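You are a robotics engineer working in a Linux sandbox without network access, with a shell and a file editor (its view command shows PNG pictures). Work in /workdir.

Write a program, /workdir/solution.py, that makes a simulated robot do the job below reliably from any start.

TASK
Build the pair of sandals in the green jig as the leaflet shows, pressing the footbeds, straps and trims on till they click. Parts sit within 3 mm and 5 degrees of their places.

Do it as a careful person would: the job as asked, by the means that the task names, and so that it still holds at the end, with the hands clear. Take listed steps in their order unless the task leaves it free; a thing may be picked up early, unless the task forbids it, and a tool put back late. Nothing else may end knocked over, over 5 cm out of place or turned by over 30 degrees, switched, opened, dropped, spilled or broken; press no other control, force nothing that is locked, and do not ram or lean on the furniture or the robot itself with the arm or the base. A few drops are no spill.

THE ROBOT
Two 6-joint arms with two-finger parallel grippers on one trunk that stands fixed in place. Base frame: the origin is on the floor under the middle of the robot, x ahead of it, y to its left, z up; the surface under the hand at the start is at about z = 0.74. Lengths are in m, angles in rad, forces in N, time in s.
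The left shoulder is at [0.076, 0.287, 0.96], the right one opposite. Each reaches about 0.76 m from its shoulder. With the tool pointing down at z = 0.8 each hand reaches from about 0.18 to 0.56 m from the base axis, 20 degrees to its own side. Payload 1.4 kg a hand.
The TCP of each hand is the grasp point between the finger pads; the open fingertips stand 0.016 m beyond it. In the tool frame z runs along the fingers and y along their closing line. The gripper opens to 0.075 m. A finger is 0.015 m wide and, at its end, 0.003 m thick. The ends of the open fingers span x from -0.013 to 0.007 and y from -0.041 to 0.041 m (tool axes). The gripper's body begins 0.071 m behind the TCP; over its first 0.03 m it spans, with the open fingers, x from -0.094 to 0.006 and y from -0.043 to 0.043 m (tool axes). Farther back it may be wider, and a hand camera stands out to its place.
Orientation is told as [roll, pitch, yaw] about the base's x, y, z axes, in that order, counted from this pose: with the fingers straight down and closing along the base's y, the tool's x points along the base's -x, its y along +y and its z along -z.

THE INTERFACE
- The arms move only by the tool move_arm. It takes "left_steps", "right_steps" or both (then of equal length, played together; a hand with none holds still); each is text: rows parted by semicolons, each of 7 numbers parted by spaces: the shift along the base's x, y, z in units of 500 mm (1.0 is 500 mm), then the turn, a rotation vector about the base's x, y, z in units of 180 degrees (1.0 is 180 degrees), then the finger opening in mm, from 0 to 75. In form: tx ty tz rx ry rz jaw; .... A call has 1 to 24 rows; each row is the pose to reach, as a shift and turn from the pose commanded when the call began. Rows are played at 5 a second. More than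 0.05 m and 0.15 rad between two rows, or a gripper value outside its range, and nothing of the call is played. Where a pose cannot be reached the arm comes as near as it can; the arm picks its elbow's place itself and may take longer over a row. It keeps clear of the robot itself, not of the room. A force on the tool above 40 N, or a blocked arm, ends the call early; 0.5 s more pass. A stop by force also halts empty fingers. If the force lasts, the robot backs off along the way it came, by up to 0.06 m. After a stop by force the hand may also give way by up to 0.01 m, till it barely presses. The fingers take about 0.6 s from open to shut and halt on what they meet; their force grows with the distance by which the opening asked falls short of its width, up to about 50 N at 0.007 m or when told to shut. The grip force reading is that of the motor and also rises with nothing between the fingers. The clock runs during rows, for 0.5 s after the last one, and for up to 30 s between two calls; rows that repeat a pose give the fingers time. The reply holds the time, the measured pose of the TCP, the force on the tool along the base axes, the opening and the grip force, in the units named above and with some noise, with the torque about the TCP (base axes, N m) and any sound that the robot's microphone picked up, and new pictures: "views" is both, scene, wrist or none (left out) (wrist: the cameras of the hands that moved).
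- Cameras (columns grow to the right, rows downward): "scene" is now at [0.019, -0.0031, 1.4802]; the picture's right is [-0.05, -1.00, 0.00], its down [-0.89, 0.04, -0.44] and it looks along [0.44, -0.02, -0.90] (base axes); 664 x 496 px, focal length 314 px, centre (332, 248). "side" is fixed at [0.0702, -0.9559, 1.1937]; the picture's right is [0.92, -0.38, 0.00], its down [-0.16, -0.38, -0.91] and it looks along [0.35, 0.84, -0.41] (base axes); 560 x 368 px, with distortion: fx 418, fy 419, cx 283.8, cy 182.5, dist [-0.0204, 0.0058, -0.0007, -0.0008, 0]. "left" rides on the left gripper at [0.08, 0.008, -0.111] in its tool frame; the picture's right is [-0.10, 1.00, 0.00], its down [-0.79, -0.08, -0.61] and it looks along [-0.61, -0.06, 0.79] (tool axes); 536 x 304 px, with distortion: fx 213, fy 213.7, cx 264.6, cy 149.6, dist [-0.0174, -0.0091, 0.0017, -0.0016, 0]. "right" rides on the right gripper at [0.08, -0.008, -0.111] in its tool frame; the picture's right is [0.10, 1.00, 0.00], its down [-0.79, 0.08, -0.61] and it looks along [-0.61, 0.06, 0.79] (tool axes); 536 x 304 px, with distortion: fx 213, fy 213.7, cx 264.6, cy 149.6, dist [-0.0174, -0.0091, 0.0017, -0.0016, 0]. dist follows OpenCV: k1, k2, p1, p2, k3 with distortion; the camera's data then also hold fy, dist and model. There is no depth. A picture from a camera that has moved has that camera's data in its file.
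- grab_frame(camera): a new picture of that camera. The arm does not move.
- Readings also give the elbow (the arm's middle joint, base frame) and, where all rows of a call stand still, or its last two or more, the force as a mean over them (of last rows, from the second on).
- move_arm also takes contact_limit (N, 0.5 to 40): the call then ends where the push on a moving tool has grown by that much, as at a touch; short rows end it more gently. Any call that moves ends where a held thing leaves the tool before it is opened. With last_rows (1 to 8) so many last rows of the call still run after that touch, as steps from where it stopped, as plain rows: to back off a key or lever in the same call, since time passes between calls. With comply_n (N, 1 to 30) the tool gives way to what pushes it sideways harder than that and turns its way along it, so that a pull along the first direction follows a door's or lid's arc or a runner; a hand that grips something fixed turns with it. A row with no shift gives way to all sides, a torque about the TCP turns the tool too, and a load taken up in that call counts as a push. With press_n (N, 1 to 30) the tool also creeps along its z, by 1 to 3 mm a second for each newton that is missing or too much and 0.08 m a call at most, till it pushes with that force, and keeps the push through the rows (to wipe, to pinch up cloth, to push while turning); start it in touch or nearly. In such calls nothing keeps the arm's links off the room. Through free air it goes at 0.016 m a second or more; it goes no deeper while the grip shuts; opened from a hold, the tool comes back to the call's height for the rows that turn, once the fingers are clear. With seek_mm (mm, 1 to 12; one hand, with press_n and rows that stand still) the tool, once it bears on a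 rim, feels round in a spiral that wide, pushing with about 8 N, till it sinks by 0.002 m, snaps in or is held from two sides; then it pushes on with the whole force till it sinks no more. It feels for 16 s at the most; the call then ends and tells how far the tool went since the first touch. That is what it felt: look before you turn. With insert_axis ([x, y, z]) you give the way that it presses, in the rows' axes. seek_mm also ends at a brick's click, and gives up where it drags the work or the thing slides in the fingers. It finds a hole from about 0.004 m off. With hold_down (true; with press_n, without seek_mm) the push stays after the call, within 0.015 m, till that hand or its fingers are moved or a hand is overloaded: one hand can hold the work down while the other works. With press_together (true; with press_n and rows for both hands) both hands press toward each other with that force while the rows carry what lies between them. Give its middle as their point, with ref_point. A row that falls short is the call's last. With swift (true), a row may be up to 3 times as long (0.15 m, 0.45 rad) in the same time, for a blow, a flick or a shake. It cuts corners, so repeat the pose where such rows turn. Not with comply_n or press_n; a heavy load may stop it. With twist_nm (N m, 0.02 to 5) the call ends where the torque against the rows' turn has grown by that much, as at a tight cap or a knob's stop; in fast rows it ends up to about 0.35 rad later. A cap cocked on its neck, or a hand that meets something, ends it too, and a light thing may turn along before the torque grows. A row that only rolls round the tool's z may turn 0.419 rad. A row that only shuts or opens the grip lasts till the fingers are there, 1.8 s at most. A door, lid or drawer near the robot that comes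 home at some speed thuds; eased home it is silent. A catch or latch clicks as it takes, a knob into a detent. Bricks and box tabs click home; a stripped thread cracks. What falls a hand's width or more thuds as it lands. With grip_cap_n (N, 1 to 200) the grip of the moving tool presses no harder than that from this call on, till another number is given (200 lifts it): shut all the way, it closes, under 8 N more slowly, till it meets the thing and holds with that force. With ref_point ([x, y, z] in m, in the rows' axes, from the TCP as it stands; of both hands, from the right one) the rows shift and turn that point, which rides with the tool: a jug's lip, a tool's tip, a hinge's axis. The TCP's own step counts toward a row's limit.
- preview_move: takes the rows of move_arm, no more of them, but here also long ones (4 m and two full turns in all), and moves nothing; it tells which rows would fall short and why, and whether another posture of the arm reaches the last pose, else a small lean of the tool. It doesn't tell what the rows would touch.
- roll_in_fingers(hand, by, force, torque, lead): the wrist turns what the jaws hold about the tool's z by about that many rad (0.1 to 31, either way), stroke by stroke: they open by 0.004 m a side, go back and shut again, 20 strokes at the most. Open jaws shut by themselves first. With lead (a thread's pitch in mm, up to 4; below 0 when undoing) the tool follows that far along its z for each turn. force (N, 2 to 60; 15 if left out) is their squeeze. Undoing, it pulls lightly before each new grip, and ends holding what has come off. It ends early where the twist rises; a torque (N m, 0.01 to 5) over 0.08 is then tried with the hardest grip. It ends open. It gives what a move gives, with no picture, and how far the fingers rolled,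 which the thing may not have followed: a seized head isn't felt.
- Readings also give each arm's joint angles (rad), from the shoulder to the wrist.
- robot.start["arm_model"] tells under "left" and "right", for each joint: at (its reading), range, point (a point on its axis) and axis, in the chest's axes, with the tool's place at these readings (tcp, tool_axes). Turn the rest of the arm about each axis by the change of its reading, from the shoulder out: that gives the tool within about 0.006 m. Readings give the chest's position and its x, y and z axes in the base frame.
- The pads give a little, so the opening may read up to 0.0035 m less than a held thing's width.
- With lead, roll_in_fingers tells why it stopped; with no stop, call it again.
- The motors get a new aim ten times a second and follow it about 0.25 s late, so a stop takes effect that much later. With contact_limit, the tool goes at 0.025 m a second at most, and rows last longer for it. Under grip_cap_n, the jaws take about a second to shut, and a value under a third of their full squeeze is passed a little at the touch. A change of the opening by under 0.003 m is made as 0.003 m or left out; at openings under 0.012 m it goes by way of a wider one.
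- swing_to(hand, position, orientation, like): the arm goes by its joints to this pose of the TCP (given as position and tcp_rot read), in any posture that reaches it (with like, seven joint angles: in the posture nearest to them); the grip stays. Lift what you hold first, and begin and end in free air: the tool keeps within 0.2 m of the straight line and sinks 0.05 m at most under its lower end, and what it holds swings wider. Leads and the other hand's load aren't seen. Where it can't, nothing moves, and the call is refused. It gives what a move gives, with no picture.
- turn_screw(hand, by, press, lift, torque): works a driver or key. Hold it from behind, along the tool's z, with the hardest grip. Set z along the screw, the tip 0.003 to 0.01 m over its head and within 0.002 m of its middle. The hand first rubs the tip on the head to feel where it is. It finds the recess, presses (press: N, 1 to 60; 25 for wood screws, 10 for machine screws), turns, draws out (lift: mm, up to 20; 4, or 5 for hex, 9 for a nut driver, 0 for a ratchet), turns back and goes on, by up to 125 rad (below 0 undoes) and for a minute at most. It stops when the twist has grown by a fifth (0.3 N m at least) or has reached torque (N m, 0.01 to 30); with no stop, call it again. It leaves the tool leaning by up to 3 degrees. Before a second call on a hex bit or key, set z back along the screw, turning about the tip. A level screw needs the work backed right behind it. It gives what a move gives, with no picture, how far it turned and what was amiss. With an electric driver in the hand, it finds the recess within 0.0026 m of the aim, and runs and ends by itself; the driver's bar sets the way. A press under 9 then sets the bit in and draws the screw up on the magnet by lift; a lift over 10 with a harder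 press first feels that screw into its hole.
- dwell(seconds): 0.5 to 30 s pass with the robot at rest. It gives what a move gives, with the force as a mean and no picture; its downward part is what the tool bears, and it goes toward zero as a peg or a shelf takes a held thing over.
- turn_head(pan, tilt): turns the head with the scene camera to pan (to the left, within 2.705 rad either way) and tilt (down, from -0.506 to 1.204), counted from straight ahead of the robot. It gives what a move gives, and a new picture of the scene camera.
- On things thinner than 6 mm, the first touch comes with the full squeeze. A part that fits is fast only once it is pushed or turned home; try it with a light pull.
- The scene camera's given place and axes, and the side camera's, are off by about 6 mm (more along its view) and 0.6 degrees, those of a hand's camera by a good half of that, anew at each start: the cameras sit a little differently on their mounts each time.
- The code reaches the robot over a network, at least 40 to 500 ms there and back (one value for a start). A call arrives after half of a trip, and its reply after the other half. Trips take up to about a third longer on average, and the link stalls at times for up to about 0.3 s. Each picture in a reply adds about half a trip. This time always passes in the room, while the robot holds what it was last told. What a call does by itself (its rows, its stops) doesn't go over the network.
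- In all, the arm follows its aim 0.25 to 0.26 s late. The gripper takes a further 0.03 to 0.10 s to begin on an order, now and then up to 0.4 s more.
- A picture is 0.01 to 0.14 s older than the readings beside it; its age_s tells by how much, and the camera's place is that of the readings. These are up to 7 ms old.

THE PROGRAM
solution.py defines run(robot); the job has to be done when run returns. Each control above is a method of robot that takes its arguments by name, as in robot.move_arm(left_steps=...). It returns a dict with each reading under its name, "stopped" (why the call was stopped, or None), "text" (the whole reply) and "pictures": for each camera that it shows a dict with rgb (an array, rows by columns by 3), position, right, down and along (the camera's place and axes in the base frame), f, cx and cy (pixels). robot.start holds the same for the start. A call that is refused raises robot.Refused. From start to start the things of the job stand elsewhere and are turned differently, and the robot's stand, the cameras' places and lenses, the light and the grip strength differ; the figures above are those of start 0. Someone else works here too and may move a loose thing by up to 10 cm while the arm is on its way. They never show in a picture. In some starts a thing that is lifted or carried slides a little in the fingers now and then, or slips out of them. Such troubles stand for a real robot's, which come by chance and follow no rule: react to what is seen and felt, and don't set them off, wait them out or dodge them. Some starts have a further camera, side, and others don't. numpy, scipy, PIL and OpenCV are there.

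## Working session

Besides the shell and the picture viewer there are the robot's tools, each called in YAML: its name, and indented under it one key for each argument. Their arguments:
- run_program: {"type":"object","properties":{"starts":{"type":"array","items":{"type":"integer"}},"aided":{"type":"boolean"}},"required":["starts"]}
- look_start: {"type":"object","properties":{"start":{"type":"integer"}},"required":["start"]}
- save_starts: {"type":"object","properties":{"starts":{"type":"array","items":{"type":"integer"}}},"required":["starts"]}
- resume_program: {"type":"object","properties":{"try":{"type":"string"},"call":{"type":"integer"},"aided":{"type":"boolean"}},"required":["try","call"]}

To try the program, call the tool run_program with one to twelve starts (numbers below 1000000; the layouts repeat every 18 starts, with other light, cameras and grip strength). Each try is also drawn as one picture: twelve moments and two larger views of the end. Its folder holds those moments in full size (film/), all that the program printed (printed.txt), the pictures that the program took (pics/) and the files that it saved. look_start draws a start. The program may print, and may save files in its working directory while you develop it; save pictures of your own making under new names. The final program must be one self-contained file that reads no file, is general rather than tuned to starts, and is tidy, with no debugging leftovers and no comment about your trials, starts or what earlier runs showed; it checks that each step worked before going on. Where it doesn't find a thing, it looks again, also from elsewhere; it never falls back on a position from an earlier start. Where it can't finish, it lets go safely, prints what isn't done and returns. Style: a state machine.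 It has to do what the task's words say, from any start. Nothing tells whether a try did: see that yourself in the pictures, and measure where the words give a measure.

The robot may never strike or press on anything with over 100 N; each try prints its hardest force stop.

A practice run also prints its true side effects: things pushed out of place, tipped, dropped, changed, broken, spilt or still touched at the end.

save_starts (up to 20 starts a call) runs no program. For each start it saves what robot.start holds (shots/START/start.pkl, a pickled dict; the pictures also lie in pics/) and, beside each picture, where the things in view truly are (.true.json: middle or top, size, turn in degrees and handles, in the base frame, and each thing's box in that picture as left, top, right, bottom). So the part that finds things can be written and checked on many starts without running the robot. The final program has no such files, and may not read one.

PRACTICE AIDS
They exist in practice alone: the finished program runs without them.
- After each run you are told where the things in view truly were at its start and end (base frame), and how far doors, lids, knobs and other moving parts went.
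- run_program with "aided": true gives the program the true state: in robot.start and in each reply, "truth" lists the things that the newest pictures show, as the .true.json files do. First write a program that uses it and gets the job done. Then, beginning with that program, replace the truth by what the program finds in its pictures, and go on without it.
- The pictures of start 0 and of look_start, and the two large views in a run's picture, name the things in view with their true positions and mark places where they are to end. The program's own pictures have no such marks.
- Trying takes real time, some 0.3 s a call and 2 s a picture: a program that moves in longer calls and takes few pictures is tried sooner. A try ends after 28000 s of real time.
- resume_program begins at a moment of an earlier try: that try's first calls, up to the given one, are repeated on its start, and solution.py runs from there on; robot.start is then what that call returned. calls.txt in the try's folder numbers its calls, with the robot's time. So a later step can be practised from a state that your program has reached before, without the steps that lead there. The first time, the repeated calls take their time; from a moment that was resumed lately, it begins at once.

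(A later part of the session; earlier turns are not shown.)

```bash
cd /workdir && wc -l src/*.py && cat mk.sh build.py ed.py
```

```text
    92 src/a_geometry.py
    70 src/b_kinematics.py
   111 src/c_mesh.py
   151 src/d_parts.py
   269 src/e_vision.py
   188 src/f_finder.py
   285 src/g_arm.py
   160 src/h_space.py
   278 src/i_plan.py
   206 src/j_world.py
   454 src/k_states.py
  2264 total
#!/bin/bash
# mk.sh ['extra python'] : development build of solution.py
cd /workdir; python3 build.py; (cat core.py x/tap.py; echo "$1") > solution.py; python3 -m pyflakes core.py 2>/dev/null; python3 -c "import solution"
import glob,sys
src=''.join(open(f).read() for f in sorted(glob.glob('/workdir/src/[a-z]_*.py')))
open('/workdir/core.py','w').write(src)
def sub(f,*pairs):
    f='/workdir/'+f;s=open(f).read()
    for a,b in pairs:
        assert s.count(a)==1,(f,a,s.count(a))
        s=s.replace(a,b)
    open(f,'w').write(s)
def cut(f,a,b,new):
    f='/workdir/'+f;s=open(f).read();assert s.count(a)==1,(a,s.count(a));i=s.index(a);j=s.index(b,i+1) if b else len(s)
    open(f,'w').write(s[:i]+new+s[j:])
```

```bash
cd /workdir && cat src/a_geometry.py src/c_mesh.py src/d_parts.py
```

```text
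import copy
import functools
import itertools
from dataclasses import dataclass
from typing import NamedTuple

import cv2
import numpy as np
from scipy import fft, ndimage
from scipy.spatial import cKDTree
from scipy.spatial.transform import Rotation

cv2.setNumThreads(1)

MM = 0.001
DEG = np.pi / 180
TABLE = 0.74
SIDES = (1, -1)
NAMES = {1: "left", -1: "right"}
SAME = np.eye(4)


class Trouble(Exception):
    """A step did not go as it should."""


# ---------------------------------------------------------------- rigid motions

def pose(rotation=np.eye(3), position=(0, 0, 0)):
    matrix = np.eye(4)
    matrix[:3, :3] = rotation
    matrix[:3, 3] = position
    return matrix


def shift(x=0.0, y=0.0, z=0.0):
    return pose(position=(x, y, z))


def turn(x=0.0, y=0.0, z=0.0):
    """The turn about a rotation vector, as a pose."""
    return pose(cv2.Rodrigues(np.array([x, y, z], float))[0])


def invert(matrix):
    return pose(matrix[:3, :3].T, -matrix[:3, :3].T @ matrix[:3, 3])


def apply(matrix, points):
    return np.asarray(points) @ matrix[:3, :3].T + matrix[:3, 3]


def from_vector(vector):
    return shift(*vector[:3]) @ turn(*vector[3:])


def to_vector(matrix):
    return np.r_[matrix[:3, 3], Rotation.from_matrix(matrix[:3, :3]).as_rotvec()]


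def offset(start, end):
    """Shift and rotation vector from one pose to another, in the base axes."""
    return np.r_[end[:3, 3] - start[:3, 3], to_vector(end @ invert(start))[3:]]


def displaced(start, vector):
    """The pose shifted, and turned about its own origin, in the base axes."""
    return pose(turn(*vector[3:])[:3, :3] @ start[:3, :3], start[:3, 3] + vector[:3])


def heading(matrix):
    return np.arctan2(matrix[1, 0], matrix[0, 0])


def norm(vectors):
    return np.linalg.norm(vectors, axis=-1)


def spread(shifts, turns):
    """Uncertainty of a pose along and about its own axes, in mm and degrees."""
    return np.diag(np.r_[np.broadcast_to(shifts, 3) * MM, np.broadcast_to(turns, 3) * DEG])


def upright_spread(placement, shifts, turns):
    """The same, told along and about the base's axes."""
    return reframe(pose(placement[:3, :3].T)) @ spread(shifts, turns)


def reframe(matrix):
    """Maps small motions told in the frame `matrix` to the frame that `matrix` is told in."""
    rotation, position = matrix[:3, :3], matrix[:3, 3]
    return np.block([[rotation, np.cross(position, rotation.T).T], [np.zeros((3, 3)), rotation]])


# ---------------------------------------------------------------- surfaces

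class Shape:
    """A triangle mesh with a colour for each face, made of lofts and flat marks."""

    def __init__(self, pieces, metal=None):
        points, faces, colours = [], [], []
        for vertices, triangles, material in pieces:
            faces.append(np.array(triangles) + sum(map(len, points)))
            points.append(vertices)
            colours += [material] * len(triangles)
        self.points, self.faces = np.vstack(points), np.vstack(faces)
        self.colours = np.array([COLOURS[material] for material in colours])
        self.metal, self.shiny = metal, np.array(colours) == str(metal)
        corners = self.points[self.faces]
        normals = np.cross(corners[:, 1] - corners[:, 0], corners[:, 2] - corners[:, 0])
        self.normals = normals / np.maximum(norm(normals), 1e-15)[:, None]
        owners = {}
        for index, face in enumerate(self.faces.tolist()):
            for pair in zip(face, face[1:] + face[:1]):
                owners.setdefault(tuple(sorted(pair)), []).append(index)
        self.edges = np.array(list(owners))
        self.edge_faces = np.array([(found[0], found[-1]) for found in owners.values()])
        first, second = self.edge_faces.T
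        self.sharp = (first == second) | ((self.normals[first] * self.normals[second]).sum(1) < 0.6)

    def shades(self, placement, eye):
        """Each face's colour, lit from above, as a share of the bench's colour; a metal mirrors the room."""
        normals, sight = self.normals @ placement[:3, :3].T, placement[:3, 3] - eye
        rise, top, wall = normals[:, 2:], self.colours[:, 0], self.colours[:, 1]
        shades = np.where(rise > 0, wall + (top - wall) * rise, wall * (1 + 0.3 * rise))
        if self.metal:
            mirrored = (sight[2] - 2 * (normals @ sight) * normals[:, 2])[self.shiny] / norm(sight)
            shades[self.shiny] = np.transpose([np.interp(mirrored, MIRROR_RISES, row) for row in zip(*MIRRORS[self.metal])])
        return shades


def fan(ring):
    """Triangles that fill a simple polygon in the xy plane, by clipping its ears."""
    def area(a, b, c):
        return (b[0] - a[0]) * (c[1] - a[1]) - (b[1] - a[1]) * (c[0] - a[0])

    left = list(range(len(ring)))
    sense = np.sign(sum(area(ring[0], a, b) for a, b in zip(ring[1:], ring[2:])))
    triangles = []
    while len(left) > 3:
        for k in range(len(left)):
            ear = [left[k - 1], left[k], left[(k + 1) % len(left)]]
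            a, b, c = ring[ear]
            if sense * area(a, b, c) > 0 and not any(
                    min(sense * area(*side, ring[i]) for side in ((a, b), (b, c), (c, a))) > 0
                    for i in left if i not in ear):
                break
        triangles.append(ear)
        left.remove(ear[1])
    return np.array(triangles + [left])


def loft(rings, material, capped=True):
    """A solid through rings of equally many points, given in mm."""
    rings = np.array(rings, float) * MM
    count, size = rings.shape[:2]
    cap = fan(rings[0]) if size > 4 else np.array([[0, 1, 2], [0, 2, 3]])
    triangles = [*cap[:, ::-1], *(cap + (count - 1) * size)] if capped else []
    for ring, k in itertools.product(range(count - 1), range(size)):
        a, b = ring * size + k, ring * size + (k + 1) % size
        triangles += [(a, b, b + size), (a, b + size, a + size)]
    points, triangles = rings.reshape(-1, 3), np.array(triangles)
    inside_out = np.linalg.det(points[triangles]).sum() < 0
    return points, triangles[:, ::-1] if inside_out else triangles, material


def level(outline, height):
    return np.c_[outline, np.full(len(outline), height)]


def prism(outline, bottom, top, material):
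    return loft([level(outline, bottom), level(outline, top)], material)


def mark(outline, height, material):
    """A flat patch that faces up, just over a surface."""
    points = level(outline, height + 0.05) * MM
    triangles = fan(points)
    a, b, c = points[triangles[0]]
    return points, triangles if np.cross(b - a, c - a)[2] > 0 else triangles[:, ::-1], material


def circle(radius, centre=(0, 0), corners=12):
    angles = np.arange(corners) * 2 * np.pi / corners
    return np.c_[np.cos(angles), np.sin(angles)] * radius + centre


def rectangle(x0, x1, y0, y1):
    return np.array([(x0, y0), (x1, y0), (x1, y1), (x0, y1)], float)


def turned_solid(profile, centre, material, corners=12):
    """A solid of revolution from (radius, height) pairs."""
    return loft([level(circle(r, centre, corners), z) for r, z in profile], material)


def border(line, width, closed=False):
    """The line moved to its right by `width`, with mitred corners."""
    ends = (line[-1], line[0]) if closed else (2 * line[0] - line[1], 2 * line[-1] - line[-2])
    steps = np.diff(np.vstack([ends[0], line, ends[1]]), axis=0)
    normals = steps[:, ::-1] * (1, -1) / norm(steps)[:, None]
    mitres = (normals[1:] + normals[:-1]) / (1 + (normals[1:] * normals[:-1]).sum(1))[:, None]
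    return line + mitres * np.reshape(width, (-1, 1))


# ---------------------------------------------------------------- the parts, in mm
# A part's frame: x toward the toe, y to the left, z up from its underside, as it sits in the sandal.

COLOURS = {
    "jig": ((0.55, 0.72, 0.90), (0.25, 0.30, 0.33)),
    "line": ((1.02, 1.20, 1.55), (1.02, 1.20, 1.55)),
    "brass": ((0.90, 0.85, 0.55), (0.62, 0.52, 0.27)),
    "steel": ((0.80, 0.92, 1.25), (0.45, 0.45, 0.50)),
    "outsole": ((0.34, 0.38, 0.47), (0.18, 0.17, 0.15)),
    "cork": ((0.94, 0.86, 0.75), (0.53, 0.44, 0.32)),
    "footbed": ((0.99, 0.96, 0.94), (0.60, 0.52, 0.43)),
    "shadow": ((0.55, 0.52, 0.48), (0.55, 0.52, 0.48)),
    "hole": ((0.22, 0.17, 0.12), (0.22, 0.17, 0.12)),
    "toe": ((0.74, 0.35, 0.47), (0.53, 0.27, 0.25)),
    "instep": ((1.10, 1.17, 1.35), (0.67, 0.64, 0.59)),
    "ankle": ((0.38, 0.48, 0.80), (0.25, 0.28, 0.38)),
    "petal": ((0.98, 1.12, 1.42), (0.62, 0.62, 0.70)),
    "gripper": ((0.36, 0.40, 0.52), (0.27, 0.27, 0.31)),
}
# What a metal shows, by how steeply the mirrored line of sight rises: bench, bench, walls, ceiling, lamp.
MIRROR_RISES = (-0.6, 0, 0.5, 0.7, 0.97)
MIRRORS = {"steel": ((0.55, 0.52, 0.48), (0.55, 0.56, 0.60), (0.58, 0.65, 0.82), (0.85, 1.0, 1.35), (1.25, 1.5, 2.15)),
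           "brass": ((0.55, 0.47, 0.28), (0.62, 0.55, 0.32), (0.75, 0.68, 0.40), (0.80, 0.74, 0.45), (1.05, 1.05, 0.75))}

SOLE = np.array([(117.5, 0.0), (112.8, 13.7), (100.8, 26.7), (79.6, 37.6), (51.7, 43.2), (23.6, 40.4), (-11.6, 33.0),
                 (-47.0, 30.3), (-79.8, 29.3), (-100.8, 23.8), (-112.7, 14.5), (-117.5, 0.0), (-112.5, -14.4),
                 (-100.9, -23.7), (-79.7, -28.2), (-46.8, -24.5), (-11.8, -23.7), (23.7, -35.5), (51.8, -42.0),
                 (80.1, -40.6), (100.7, -33.5), (112.7, -19.5)])

SOLE_HEIGHTS = {"outsole": 9, "cork": 20, "footbed": 10.5}
PEGS = ((49, 0), (-84.4, 0))
PINS = ((123.4, 0), (85, 40.8), (85, -45.2), (-80.2, 35), (-80.2, -33.9), (-123.4, 0))
SANDAL_SPACING = 58.1
PLATE = 8


class Strap(NamedTuple):
    """Where along the sandal it stands, its width, and the middle line of one leg."""
    station: float
    band: float
    tab: float
    wide: float
    shoulder: float
    crown: float


STRAPS = {"toe": Strap(71.9, 24, 30.1, 30.8, 16.5, 35.6), "instep": Strap(26.1, 26, 26.8, 30.1, 24.8, 51.5),
          "ankle": Strap(-51.5, 22, 19.6, 29.7, 34, 69.6)}
TAB, WALL, POST = 7.6, 3, 4.8
TRIMS = {"flower": "toe", "buckle": "instep", "dome": "ankle"}
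KINDS = (*SOLE_HEIGHTS, *STRAPS, *TRIMS)
SYMMETRY = dict(zip(KINDS, (1, 1, 1, 2, 2, 2, 6, 2, 24)))

# Cross sections of a finger: tool z, then inner and outer y beyond the opening, then x of its back and front.
FINGER = np.array([(15.8, 0.15, 2.85, -4.9, 5.7), (2.7, 0.1, 5.15, -16.8, 5.75), (-11.5, 1.05, 7.4, -30.2, 6.05),
                   (-47.2, 2.75, 22.2, -60.2, 6.2), (-62, 4.2, 22, -62, 6.2)])


def sole_shape(kind, side):
    height = SOLE_HEIGHTS[kind]
    pieces = [prism(SOLE * (1, side), 0, height, kind)]
    if kind == "outsole":
        pieces += [turned_solid([(3.8, height), (3.8, 33.5), (2.8, 35)], peg, kind, 8) for peg in PEGS]
    elif kind == "cork":
        pieces += [mark(circle(4.5, peg), height, "hole") for peg in PEGS]
    else:
        for strap, leg in itertools.product(STRAPS.values(), SIDES):
            slot = rectangle(-0.6 - strap.band / 2, 0.6 + strap.band / 2, -2.1, 2.1)
            pieces.append(mark(slot + (strap.station, leg * strap.tab), height, "hole"))
    return Shape(pieces)


def strap_shape(kind):
    _, band, tab, wide, shoulder, crown = STRAPS[kind]
    angles = np.linspace(0, np.pi / 2, 6)
    arch = np.c_[7.6 + (wide - 7.6) * np.cos(angles), shoulder + (crown - shoulder) * np.sin(angles)]
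    half = np.vstack([[(tab, 0), (tab, 2), (tab, TAB)], arch])
    line = np.vstack([half, half[::-1] * (-1, 1)])
    taper = np.r_[0.4, np.ones(len(line) - 2), 0.4]
    outer, inner = border(line, taper * WALL / 2), border(line, -taper * WALL / 2)
    rings = [[(-x, *a), (x, *a), (x, *b), (-x, *b)] for x, a, b in zip(band / 2 - 1 + taper, outer, inner)]
    top = crown + WALL / 2
    return Shape([loft(rings, kind), prism(circle(2.2, corners=8), top, top + POST, "brass")])


def ball(radius, half_height, centre, material):
    angles = np.radians([-70, -35, 0, 35, 70])
    profile = np.c_[radius * np.cos(angles), centre[2] + half_height * np.sin(angles)]
    return turned_solid(profile, centre[:2], material, 10)


def trim_shape(kind):
    if kind == "flower":
        petals = [ball(4.85, 2, (y, x, 5.5), "petal") for x, y in circle(9.35, corners=6)]
        return Shape([*petals, prism(circle(7), 0, 5.5, "petal"), ball(4.2, 3, (0, 0, 7), "brass")])
    if kind == "buckle":
        corners = np.array([(1, 1), (-1, 1), (-1, -1), (1, -1)]) * (7, 9.5)
        path = np.vstack([circle(5.5, corner)[(3 * k + np.arange(4)) % 12] for k, corner in enumerate(corners)])
        rings = [level(border(path, 1.8 * np.sin(angle), True), 7 - 1.8 * np.cos(angle))
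                 for angle in np.linspace(0, 2 * np.pi, 9)]
        return Shape([loft(rings, "brass", False), prism(circle(7.2), 0, 5.6, "brass"),
                      prism(rectangle(-12.5, 12.5, -2.7, 2.7), 5.6, 8.5, "brass"), mark(path, 0.5, "shadow")], "brass")
    angles = np.radians([0, 15, 30, 45, 60, 72, 84])
    profile = [(7.5, 0), (7.5, 5.9), *np.c_[8 * np.cos(angles), 6 + 6 * np.sin(angles)]]
    return Shape([turned_solid(profile, (0, 0), "steel", 16)], "steel")


@functools.cache
def shape_of(kind, side):
    return sole_shape(kind, side) if kind in SOLE_HEIGHTS else strap_shape(kind) if kind in STRAPS else trim_shape(kind)


def jig_shape():
    pieces = [prism(rectangle(-134.8, 134.8, -124.8, 124.8), -PLATE, 0, "jig")]
    for side in SIDES:
        outline = SOLE * 1.004 + (0, SANDAL_SPACING)
        pieces += [mark(border(outline, 0.75, True) * (1, side), 0, "line"),
                   mark(border(outline, -0.4, True) * (1, side), 0.05, "jig")]
        pieces += [prism(circle(3.65, (x, (y + SANDAL_SPACING) * side), 8), 0, 5, "brass") for x, y in PINS]
        pieces += [mark(circle(4, (123 * end, 113 * side), 8), 1, "line") for end in SIDES]
    return Shape(pieces)


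JIG = jig_shape()
FINGERS = {leg: Shape([loft([level(rectangle(back, front, leg * inner, leg * outer), z)
                             for z, inner, outer, back, front in FINGER], "gripper")]) for leg in SIDES}


def fingers(tool, opening):
    return [(FINGERS[leg], tool @ shift(y=leg * opening / 2)) for leg in SIDES]


def seat(kind):
    """Where a part belongs, in the frame of its sandal's outsole."""
    if kind in TRIMS:
        return seat(TRIMS[kind]) @ shift(z=(STRAPS[TRIMS[kind]].crown + WALL / 2) * MM)
    if kind in STRAPS:
        return seat("footbed") @ shift(STRAPS[kind].station * MM, 0, (SOLE_HEIGHTS["footbed"] - TAB) * MM)
    return shift(z=sum(SOLE_HEIGHTS[layer] for layer in KINDS[:KINDS.index(kind)]) * MM)


def symmetries(kind):
    return np.array([turn(z=angle) for angle in np.arange(SYMMETRY[kind]) * 2 * np.pi / SYMMETRY[kind]])


def misfit(kind, due, actual):
    """Shift and turn from one pose of a part to the nearest pose that looks like another."""
    return min((to_vector(invert(due) @ actual @ symmetry) for symmetry in symmetries(kind)),
               key=lambda vector: norm(vector[3:]))
```

```bash
cd /workdir && cat src/b_kinematics.py src/e_vision.py
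```

```text
# ---------------------------------------------------------------- the arm's geometry

LINKS = np.array([(0.06, 0.3, 0.96), (0.02, 0, 0), (0, 0, 0.264), (0.245, 0, 0.06), (0.074, 0, 0), (0, 0, 0)])
JOINT_AXES = np.eye(3)[[2, 1, 1, 1, 2, 0]]
FLANGE = pose([[0, 0, 1], [0, 1, 0], [-1, 0, 0]], (0.1663, 0, -0.044))
LOWEST = np.array([-2.58, -1.536, -1.536, -1.536, -1.35, -2.059])
HIGHEST = np.array([2.58, 2.059, 1.483, 1.536, 1.35, 2.059])
STRAIGHT_ELBOW = np.arctan2(0.06, 0.245) - np.pi / 2
MASSES = np.array([1.47, 0.98, 0.47, 0.4, 0.7])
STIFFNESS = np.array([80, 80, 80, 10, 10, 10])
DOWNWARD = turn(y=np.pi)


def chain(side, joints):
    """The tool's pose, the joints' places and their axes; `joints` may hold many postures."""
    joints = np.asarray(joints)
    frame = np.broadcast_to(np.eye(4), (*joints.shape[:-1], 4, 4))
    places, axes = [], []
    for link, axis, angle in zip(LINKS * (1, side, 1), JOINT_AXES, np.moveaxis(joints, -1, 0)):
        cross = np.pad(np.cross(np.eye(3), axis), (0, 1))
        sine, cosine = np.sin(angle)[..., None, None], np.cos(angle)[..., None, None]
        frame = frame @ (shift(*link) + sine * cross + (1 - cosine) * (cross @ cross))
        places.append(frame[..., :3, 3])
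        axes.append(frame[..., :3, :3] @ axis)
    return frame @ FLANGE, np.stack(places, -2), np.stack(axes, -2)


def solve(side, tool):
    """The joint angles for one or many poses of the tool; out of reach, the elbow is straight."""
    frame = tool @ invert(FLANGE)
    x, y, z = np.moveaxis(frame[..., :3, 3] - LINKS[0] * (1, side, 1), -1, 0)
    azimuth = np.arctan2(y, x)
    cosine, sine = np.cos(azimuth)[..., None], np.sin(azimuth)[..., None]
    outward = cosine * frame[..., 0, :3] + sine * frame[..., 1, :3]
    sideways = cosine * frame[..., 1, :3] - sine * frame[..., 0, :3]
    pitch = np.arctan2(-frame[..., 2, 0], outward[..., 0])
    reach = np.hypot(x, y) - LINKS[1, 0] - LINKS[4, 0] * np.cos(pitch)
    rise = z + LINKS[4, 0] * np.sin(pitch)
    upper, lower = norm(LINKS[2:4])
    bend = np.arccos(np.clip((reach ** 2 + rise ** 2 - upper ** 2 - lower ** 2) / (2 * upper * lower), -1, 1))
    shoulder = np.arctan2(reach, rise) - np.arctan2(lower * np.sin(bend), upper + lower * np.cos(bend))
    elbow = bend + STRAIGHT_ELBOW
    return np.stack([azimuth, shoulder, elbow, pitch - shoulder - elbow, np.arcsin(np.clip(sideways[..., 0], -1, 1)),
                     np.arctan2(-sideways[..., 2], sideways[..., 1])], -1)


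def leeway(joints):
    """How far a posture is from the joints' limits and from a straight elbow, in rad."""
    limits = np.minimum(joints - LOWEST, HIGHEST - joints).min(-1)
    return np.minimum(limits, (joints[..., 2] - STRAIGHT_ELBOW - 0.4) / 2)


def screws(side, joints):
    """Shift of the base origin and turn that each joint gives the hand, as columns."""
    _, places, axes = chain(side, joints)
    return np.c_[np.cross(places, axes), axes].T


def torques(side, joints, point, force):
    """What a force at a point does about each joint."""
    return np.r_[force, np.cross(point, force)] @ screws(side, joints)


def weight_torques(side, joints):
    tool, places, axes = chain(side, joints)
    centres = np.vstack([(places[1:5] + places[2:]) / 2, apply(tool, (-0.035, 0, -0.1))])
    moments = np.cross(centres[None] - places[:, None], (0, 0, -9.81)) * MASSES[:, None]
    return np.triu(np.einsum("jkc,jc->jk", moments, axes), -1).sum(1)


# ---------------------------------------------------------------- fitting shapes to pictures

STEP = 0.5
TEMPLATE = np.arange(-3.25, 3.3, STEP)
CHANNELS = np.array([[1, 1, 1], [6, -6, 0], [0, 6, -6]]) / 3


class Picture:
    """One camera picture with its lens, its pose and the gripper parts that stand before it."""

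    def __init__(self, data):
        self.rgb = np.asarray(data["rgb"], np.float32)
        self.size = np.array(self.rgb.shape[1::-1])
        self.focal = np.array([data["f"], data.get("fy", data["f"])], float)
        self.centre = np.array([data["cx"], data["cy"]], float)
        self.lens = np.array(data.get("dist", np.zeros(5)), float)
        axes = np.c_[data["right"], data["down"], data["along"]]
        self.pose = pose(Rotation.from_matrix(axes).as_matrix(), data["position"])
        self.blocked = np.zeros(self.rgb.shape[:2], np.uint8)

    def pixels(self, local):
        """Pixels of points told in the camera's frame."""
        x, y = np.moveaxis(np.clip(local[..., :2] / np.maximum(local[..., 2:], 1e-3), -1.7, 1.7), -1, 0)
        k1, k2, p1, p2, _ = self.lens
        r = np.minimum(x * x + y * y, 2.8)
        gain = 1 + k1 * r + k2 * r * r
        return np.stack([x * gain + 2 * p1 * x * y + p2 * (r + 2 * x * x),
                         y * gain + p1 * (r + 2 * y * y) + 2 * p2 * x * y], -1) * self.focal + self.centre

    def project(self, points):
        return self.pixels(apply(invert(self.pose), points))

    def shows(self, points, margin=4):
        local = apply(invert(self.pose), points)
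        return self.sees(self.pixels(local), margin) & (local[..., 2] > 0.03)

    def sees(self, pixels, margin=2):
        inside = ((pixels >= margin) & (pixels <= self.size - 1 - margin)).all(-1)
        u, v = np.moveaxis(np.clip(np.rint(pixels), 0, self.size - 1).astype(int), -1, 0)
        return inside & (self.blocked[v, u] == 0)

    def block(self, points, margin):
        """Leaves out what lies behind the convex hull of these points."""
        local = apply(invert(self.pose), points)
        if (local[:, 2] > 0.02).sum() > 2:
            hull = cv2.convexHull(np.rint(self.pixels(local[local[:, 2] > 0.02])).astype(np.int32))
            cv2.fillConvexPoly(self.blocked, hull, 1)
            cv2.polylines(self.blocked, [hull], True, 1, 2 * margin + 1)

    def without(self, bodies):
        """A copy in which these bodies are left out."""
        other = copy.copy(self)
        other.blocked = self.blocked.copy()
        for shape, placement in bodies:
            other.block(apply(placement, shape.points), 3)
        return other

    def grain(self, point):
        """The size of a pixel at a point."""
        return apply(invert(self.pose), point)[..., 2] / self.focal[0]

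    def sample(self, pixels):
        grid = pixels.reshape(len(pixels), -1, 2).astype(np.float32)
        values = cv2.remap(self.rgb, grid, None, cv2.INTER_LINEAR, borderMode=cv2.BORDER_REPLICATE)
        return values.reshape(*pixels.shape[:-1], 3)


def cast(camera, bodies, rays):
    """Inverse depth and expected colour along rays (x, y, 1) of a camera; the bench lies behind all."""
    corners, colours = [], []
    for shape, placement in bodies:
        corners.append(apply(invert(camera) @ placement, shape.points)[shape.faces])
        colours.append(shape.shades(placement, camera[:3, 3]))
    corners, colours = np.vstack(corners), np.vstack(colours)
    volume = np.linalg.det(corners)
    keep = (volume < -1e-14) & (corners[..., 2].max(1) > 0.01)
    corners, colours, volume = corners[keep], colours[keep], volume[keep]
    flat = corners[..., :2] / np.maximum(corners[..., 2:], 1e-4)
    low, high = flat.min(1), flat.max(1)
    weights = np.cross(np.roll(corners, -1, 1), np.roll(corners, -2, 1)) / volume[:, None, None]
    nearness, seen = np.zeros(len(rays)), np.ones((len(rays), 3))
    cells = np.floor(rays[:, :2] / 0.15) @ (1000, 1)
    for cell in np.unique(cells):
        chosen = np.flatnonzero(cells == cell)
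        bundle = rays[chosen]
        near = np.flatnonzero(((high >= bundle[:, :2].min(0)) & (low <= bundle[:, :2].max(0))).all(1))
        if len(near):
            a, b, c = (bundle @ weights[near, k].T for k in range(3))
            hits = np.where((a >= 0) & (b >= 0) & (c >= 0), a + b + c, 0)
            nearness[chosen] = hits.max(1)
            seen[chosen] = np.where(nearness[chosen, None] > 0, colours[near[hits.argmax(1)]], 1)
    return nearness, seen


class Contour:
    """Points on the visible edges of bodies, and how well the picture shows each edge beside its point."""

    def __init__(self, picture, bodies, others=(), count=350):
        self.picture = picture
        ends, index = self.edges(bodies)
        spans = norm(np.diff(picture.pixels(ends), axis=1)[:, 0])
        total = np.r_[0, np.cumsum(spans)]
        pitch = max(1.5, total[-1] / count)
        marks = np.arange(pitch / 2, total[-1], pitch)
        edge = np.searchsorted(total, marks) - 1
        share = (marks - total[edge]) / spans[edge]
        direction = ends[edge, 1] - ends[edge, 0]
        local = ends[edge, 0] + direction * share[:, None]
        pixels = picture.pixels(local)
        tangent = picture.pixels(local + direction * 0.01) - pixels
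        tangent /= np.maximum(norm(tangent), 1e-9)[:, None]
        self.local, self.pixels, self.normal = local, pixels, tangent[:, ::-1] * (1, -1)
        self.source = np.c_[index[edge], share]
        self.pitch = pitch
        self.keep(picture.sees(pixels, 4) & (local[:, 2] > 0.03) & (norm(tangent) > 0.5))
        if len(self.local):
            self.expect([*bodies, *others])

    def edges(self, bodies):
        ends, index = [], []
        for number, (shape, placement) in enumerate(bodies):
            relative = invert(self.picture.pose) @ placement
            local = apply(relative, shape.points)
            facing = ((shape.normals @ relative[:3, :3].T) * local[shape.faces[:, 0]]).sum(1) < 0
            first, second = facing[shape.edge_faces].T
            drawn = (first != second) | (shape.sharp & first)
            drawn &= local[shape.edges, 2].max(1) > 0.03
            ends.append(local[shape.edges[drawn]])
            index.append(np.c_[np.full(drawn.sum(), number), shape.edges[drawn]])
        return np.vstack(ends), np.vstack(index)

    def keep(self, chosen):
        for name in ("local", "pixels", "normal", "source"):
            setattr(self, name, getattr(self, name)[chosen])

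    def expect(self, bodies):
        """Drops hidden points, and keeps the change of colour that is due across each of the others."""
        rays = self.local / self.local[:, 2:]
        nearness, _ = cast(self.picture.pose, bodies, rays)
        shown = nearness < 1 / (self.local[:, 2] - 1 * MM)
        self.keep(shown)
        across = np.c_[self.normal / self.picture.focal, np.zeros(shown.sum())]
        fans = rays[shown, None] + across[:, None] * TEMPLATE[:, None]
        colours = cast(self.picture.pose, bodies, fans.reshape(-1, 3))[1].reshape(fans.shape)
        slope = ndimage.gaussian_filter1d(colours, 1.0 / STEP, axis=1, order=1, mode="nearest")
        slope /= colours.mean(1, keepdims=True) + 0.05
        weights = slope @ CHANNELS.T @ CHANNELS * np.exp(-TEMPLATE ** 2 / 10)[:, None]
        power = (weights * slope).sum((1, 2))
        strong = power > 0.003
        self.keep(strong)
        self.template = weights[strong] / power[strong, None, None]
        self.worth = power[strong] / (power[strong] + 0.015)

    def search(self, reach):
        """Rates each place across the edges, and finds the edge-like ones to a part of a pixel."""
        half = int(reach / STEP)
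        self.places = np.arange(-half, half + 1) * STEP
        wide = np.arange(-half, half + len(TEMPLATE)) * STEP + TEMPLATE[0]
        line = self.pixels[:, None] + self.normal[:, None] * wide[:, None]
        tangent = self.normal[:, None, ::-1] * (1, -1)
        colours = sum(self.picture.sample(line + tangent * k) for k in (-1.2, 0, 1.2)) / 3
        slope = ndimage.gaussian_filter1d(colours, 0.5 / STEP, axis=1, order=1, mode="nearest")
        windows = np.lib.stride_tricks.sliding_window_view(slope, len(TEMPLATE), axis=1)
        response = np.einsum("ntcs,nsc->ntc", windows, self.template)
        light = np.lib.stride_tricks.sliding_window_view(colours, len(TEMPLATE), axis=1).mean(-1) + 10
        clear = np.lib.stride_tricks.sliding_window_view(self.picture.sees(line), len(TEMPLATE), axis=1)
        before, match, after = ((np.roll(response, k, 1) / light).sum(-1) for k in (1, 0, -1))
        self.open = clear[..., 3:-3].all(-1)
        peak = (match > before) & (match >= after) & (match > 0.2) & self.open
        peak[:, [0, -1]] = False
        self.found = self.places + STEP * np.clip((after - before) / (4 * match - 2 * before - 2 * after + 1e-9), -1, 1)
        self.rating = np.where(peak, np.clip(match / 0.6, 0, 1) * np.clip(3 / np.maximum(match, 1), 0, 1), 0)

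    def motion(self, frame):
        """How far each point moves across its edge for small motions of the frame, in pixels."""
        relative = invert(self.picture.pose) @ frame
        arms = apply(invert(relative), self.local)
        slope = np.stack([((self.picture.pixels(self.local + axis * 1e-5) - self.pixels) * self.normal).sum(1)
                          for axis in relative[:3, :3].T], 1) / 1e-5
        return np.c_[slope, np.cross(arms, slope)]


@dataclass
class Estimate:
    """A pose, its uncertainty about its own axes, and the share of its edges that the picture bears out."""
    pose: np.ndarray
    doubt: np.ndarray
    support: float = 0.0
    length: float = 0.0


def settle(slopes, found, rating, worth, start, pull, widths):
    """Robust least squares from `start`: each point goes to the best edge near where it is due."""
    state, rows = start, np.arange(len(slopes))
    for width in widths:
        misses = found - (slopes @ state)[:, None]
        closeness = rating / (1 + (misses / width) ** 2) ** 2
        best = closeness.argmax(1)
        weights = worth * closeness[rows, best] / max(width, 0.6) ** 2
        information = slopes.T @ (slopes * weights[:, None]) + np.eye(len(state))
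        state = np.linalg.solve(information, slopes.T @ (weights * found[rows, best]) + pull)
    agreement = (rating * np.exp(-(found - (slopes @ state)[:, None]) ** 2 / 1.3)).max(1)
    return state, information, agreement


def fit(pictures, bodies, frame, doubt, others=(), rounds=3, count=350):
    """The pose of a frame that carries `bodies`, from its edges in pictures and a prior guess."""
    state = np.zeros(doubt.shape[1])
    information = np.eye(len(state))
    result = Estimate(frame, doubt)
    for attempt in range(rounds):
        placed = [(shape, result.pose @ placement) for shape, placement in bodies]
        contours = [Contour(picture, placed, others, count) for picture in pictures]
        contours = [contour for contour in contours if len(contour.local) > 5]
        if not contours:
            return Estimate(frame, doubt)
        slopes = np.vstack([contour.motion(result.pose) for contour in contours]) @ doubt
        reach = np.clip(2.5 * np.percentile(norm(slopes), 90) + 2, 4, 30) if attempt == 0 else 4
        for contour in contours:
            contour.search(reach)
        found, rating, worth, clear = (np.concatenate([getattr(contour, name) for contour in contours])
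                                       for name in ("found", "rating", "worth", "open"))
        pitch = np.concatenate([np.full(len(contour.local), contour.pitch) for contour in contours])
        worth = worth * np.minimum(pitch, 5) / 5
        starts = best_guesses(slopes, rating, worth, reach) if reach > 4 else [np.zeros(len(state))]
        widths = (2, 1.5, 1, 1, 0.6, 0.6) if attempt == 0 else (1.2, 0.8, 0.6, 0.5, 0.5)
        trials = [settle(slopes, found, rating, worth, start, -state, widths) for start in starts]
        step, information, agreement = max(
            trials, key=lambda trial: trial[2] @ worth - 0.25 * np.sum((state + trial[0]) ** 2))
        state = state + step
        judged = clear[:, clear.shape[1] // 2] * worth
        result = Estimate(frame @ from_vector(doubt @ state), doubt,
                          agreement @ judged / max(judged.sum(), 1e-9), judged.sum() * 5)
    result.doubt = doubt @ np.linalg.cholesky(np.linalg.inv(information))
    return result


def best_guesses(slopes, rating, worth, reach):
    """Starting points spread over the prior, chosen by how many edges they meet."""
    strengths, directions = np.linalg.svd(slopes / np.sqrt(len(slopes)), full_matrices=False)[1:]
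    loose = directions[strengths > 0.7]
    guesses = np.random.default_rng(0).normal(size=(min(3000, 12 ** len(loose) + 20), len(loose))) * 1.2 @ loose
    guesses[0] = 0
    width = np.clip(reach / 8, 1.0, 3.0)
    soft = np.minimum(ndimage.gaussian_filter1d(rating, width / STEP, axis=1) * 2.5 * width / STEP, 1)
    soft = np.pad(soft - soft.mean(1, keepdims=True), ((0, 0), (1, 1)))
    columns = np.clip(np.rint(guesses @ slopes.T / STEP).astype(int) + soft.shape[1] // 2, 0, soft.shape[1] - 1)
    scores = soft[np.arange(len(slopes)), columns] @ worth - 0.25 * (guesses ** 2).sum(1)
    chosen = [guesses[0]]
    for guess in guesses[np.argsort(-scores)[:60]]:
        if len(chosen) < 7 and all(np.std(slopes @ (guess - other)) > 1.5 for other in chosen):
            chosen.append(guess)
    return chosen


def hunt(picture, bodies, frame, doubt, enough, others=(), tries=40):
    """Fits from guesses all over a wide prior, till one of them is borne out."""
    guesses = np.random.default_rng(1).normal(size=(tries, doubt.shape[1]))
    guesses[0] = 0
    best = Estimate(frame, doubt)
    for guess in guesses:
        found = fit([picture], bodies, frame @ from_vector(doubt @ guess), doubt * 0.6, others)
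        if found.support * found.length > best.support * best.length:
            best = found
        if best.support > enough:
            break
    return fit([picture], bodies, best.pose, doubt * 0.6, others) if best.support else best
```

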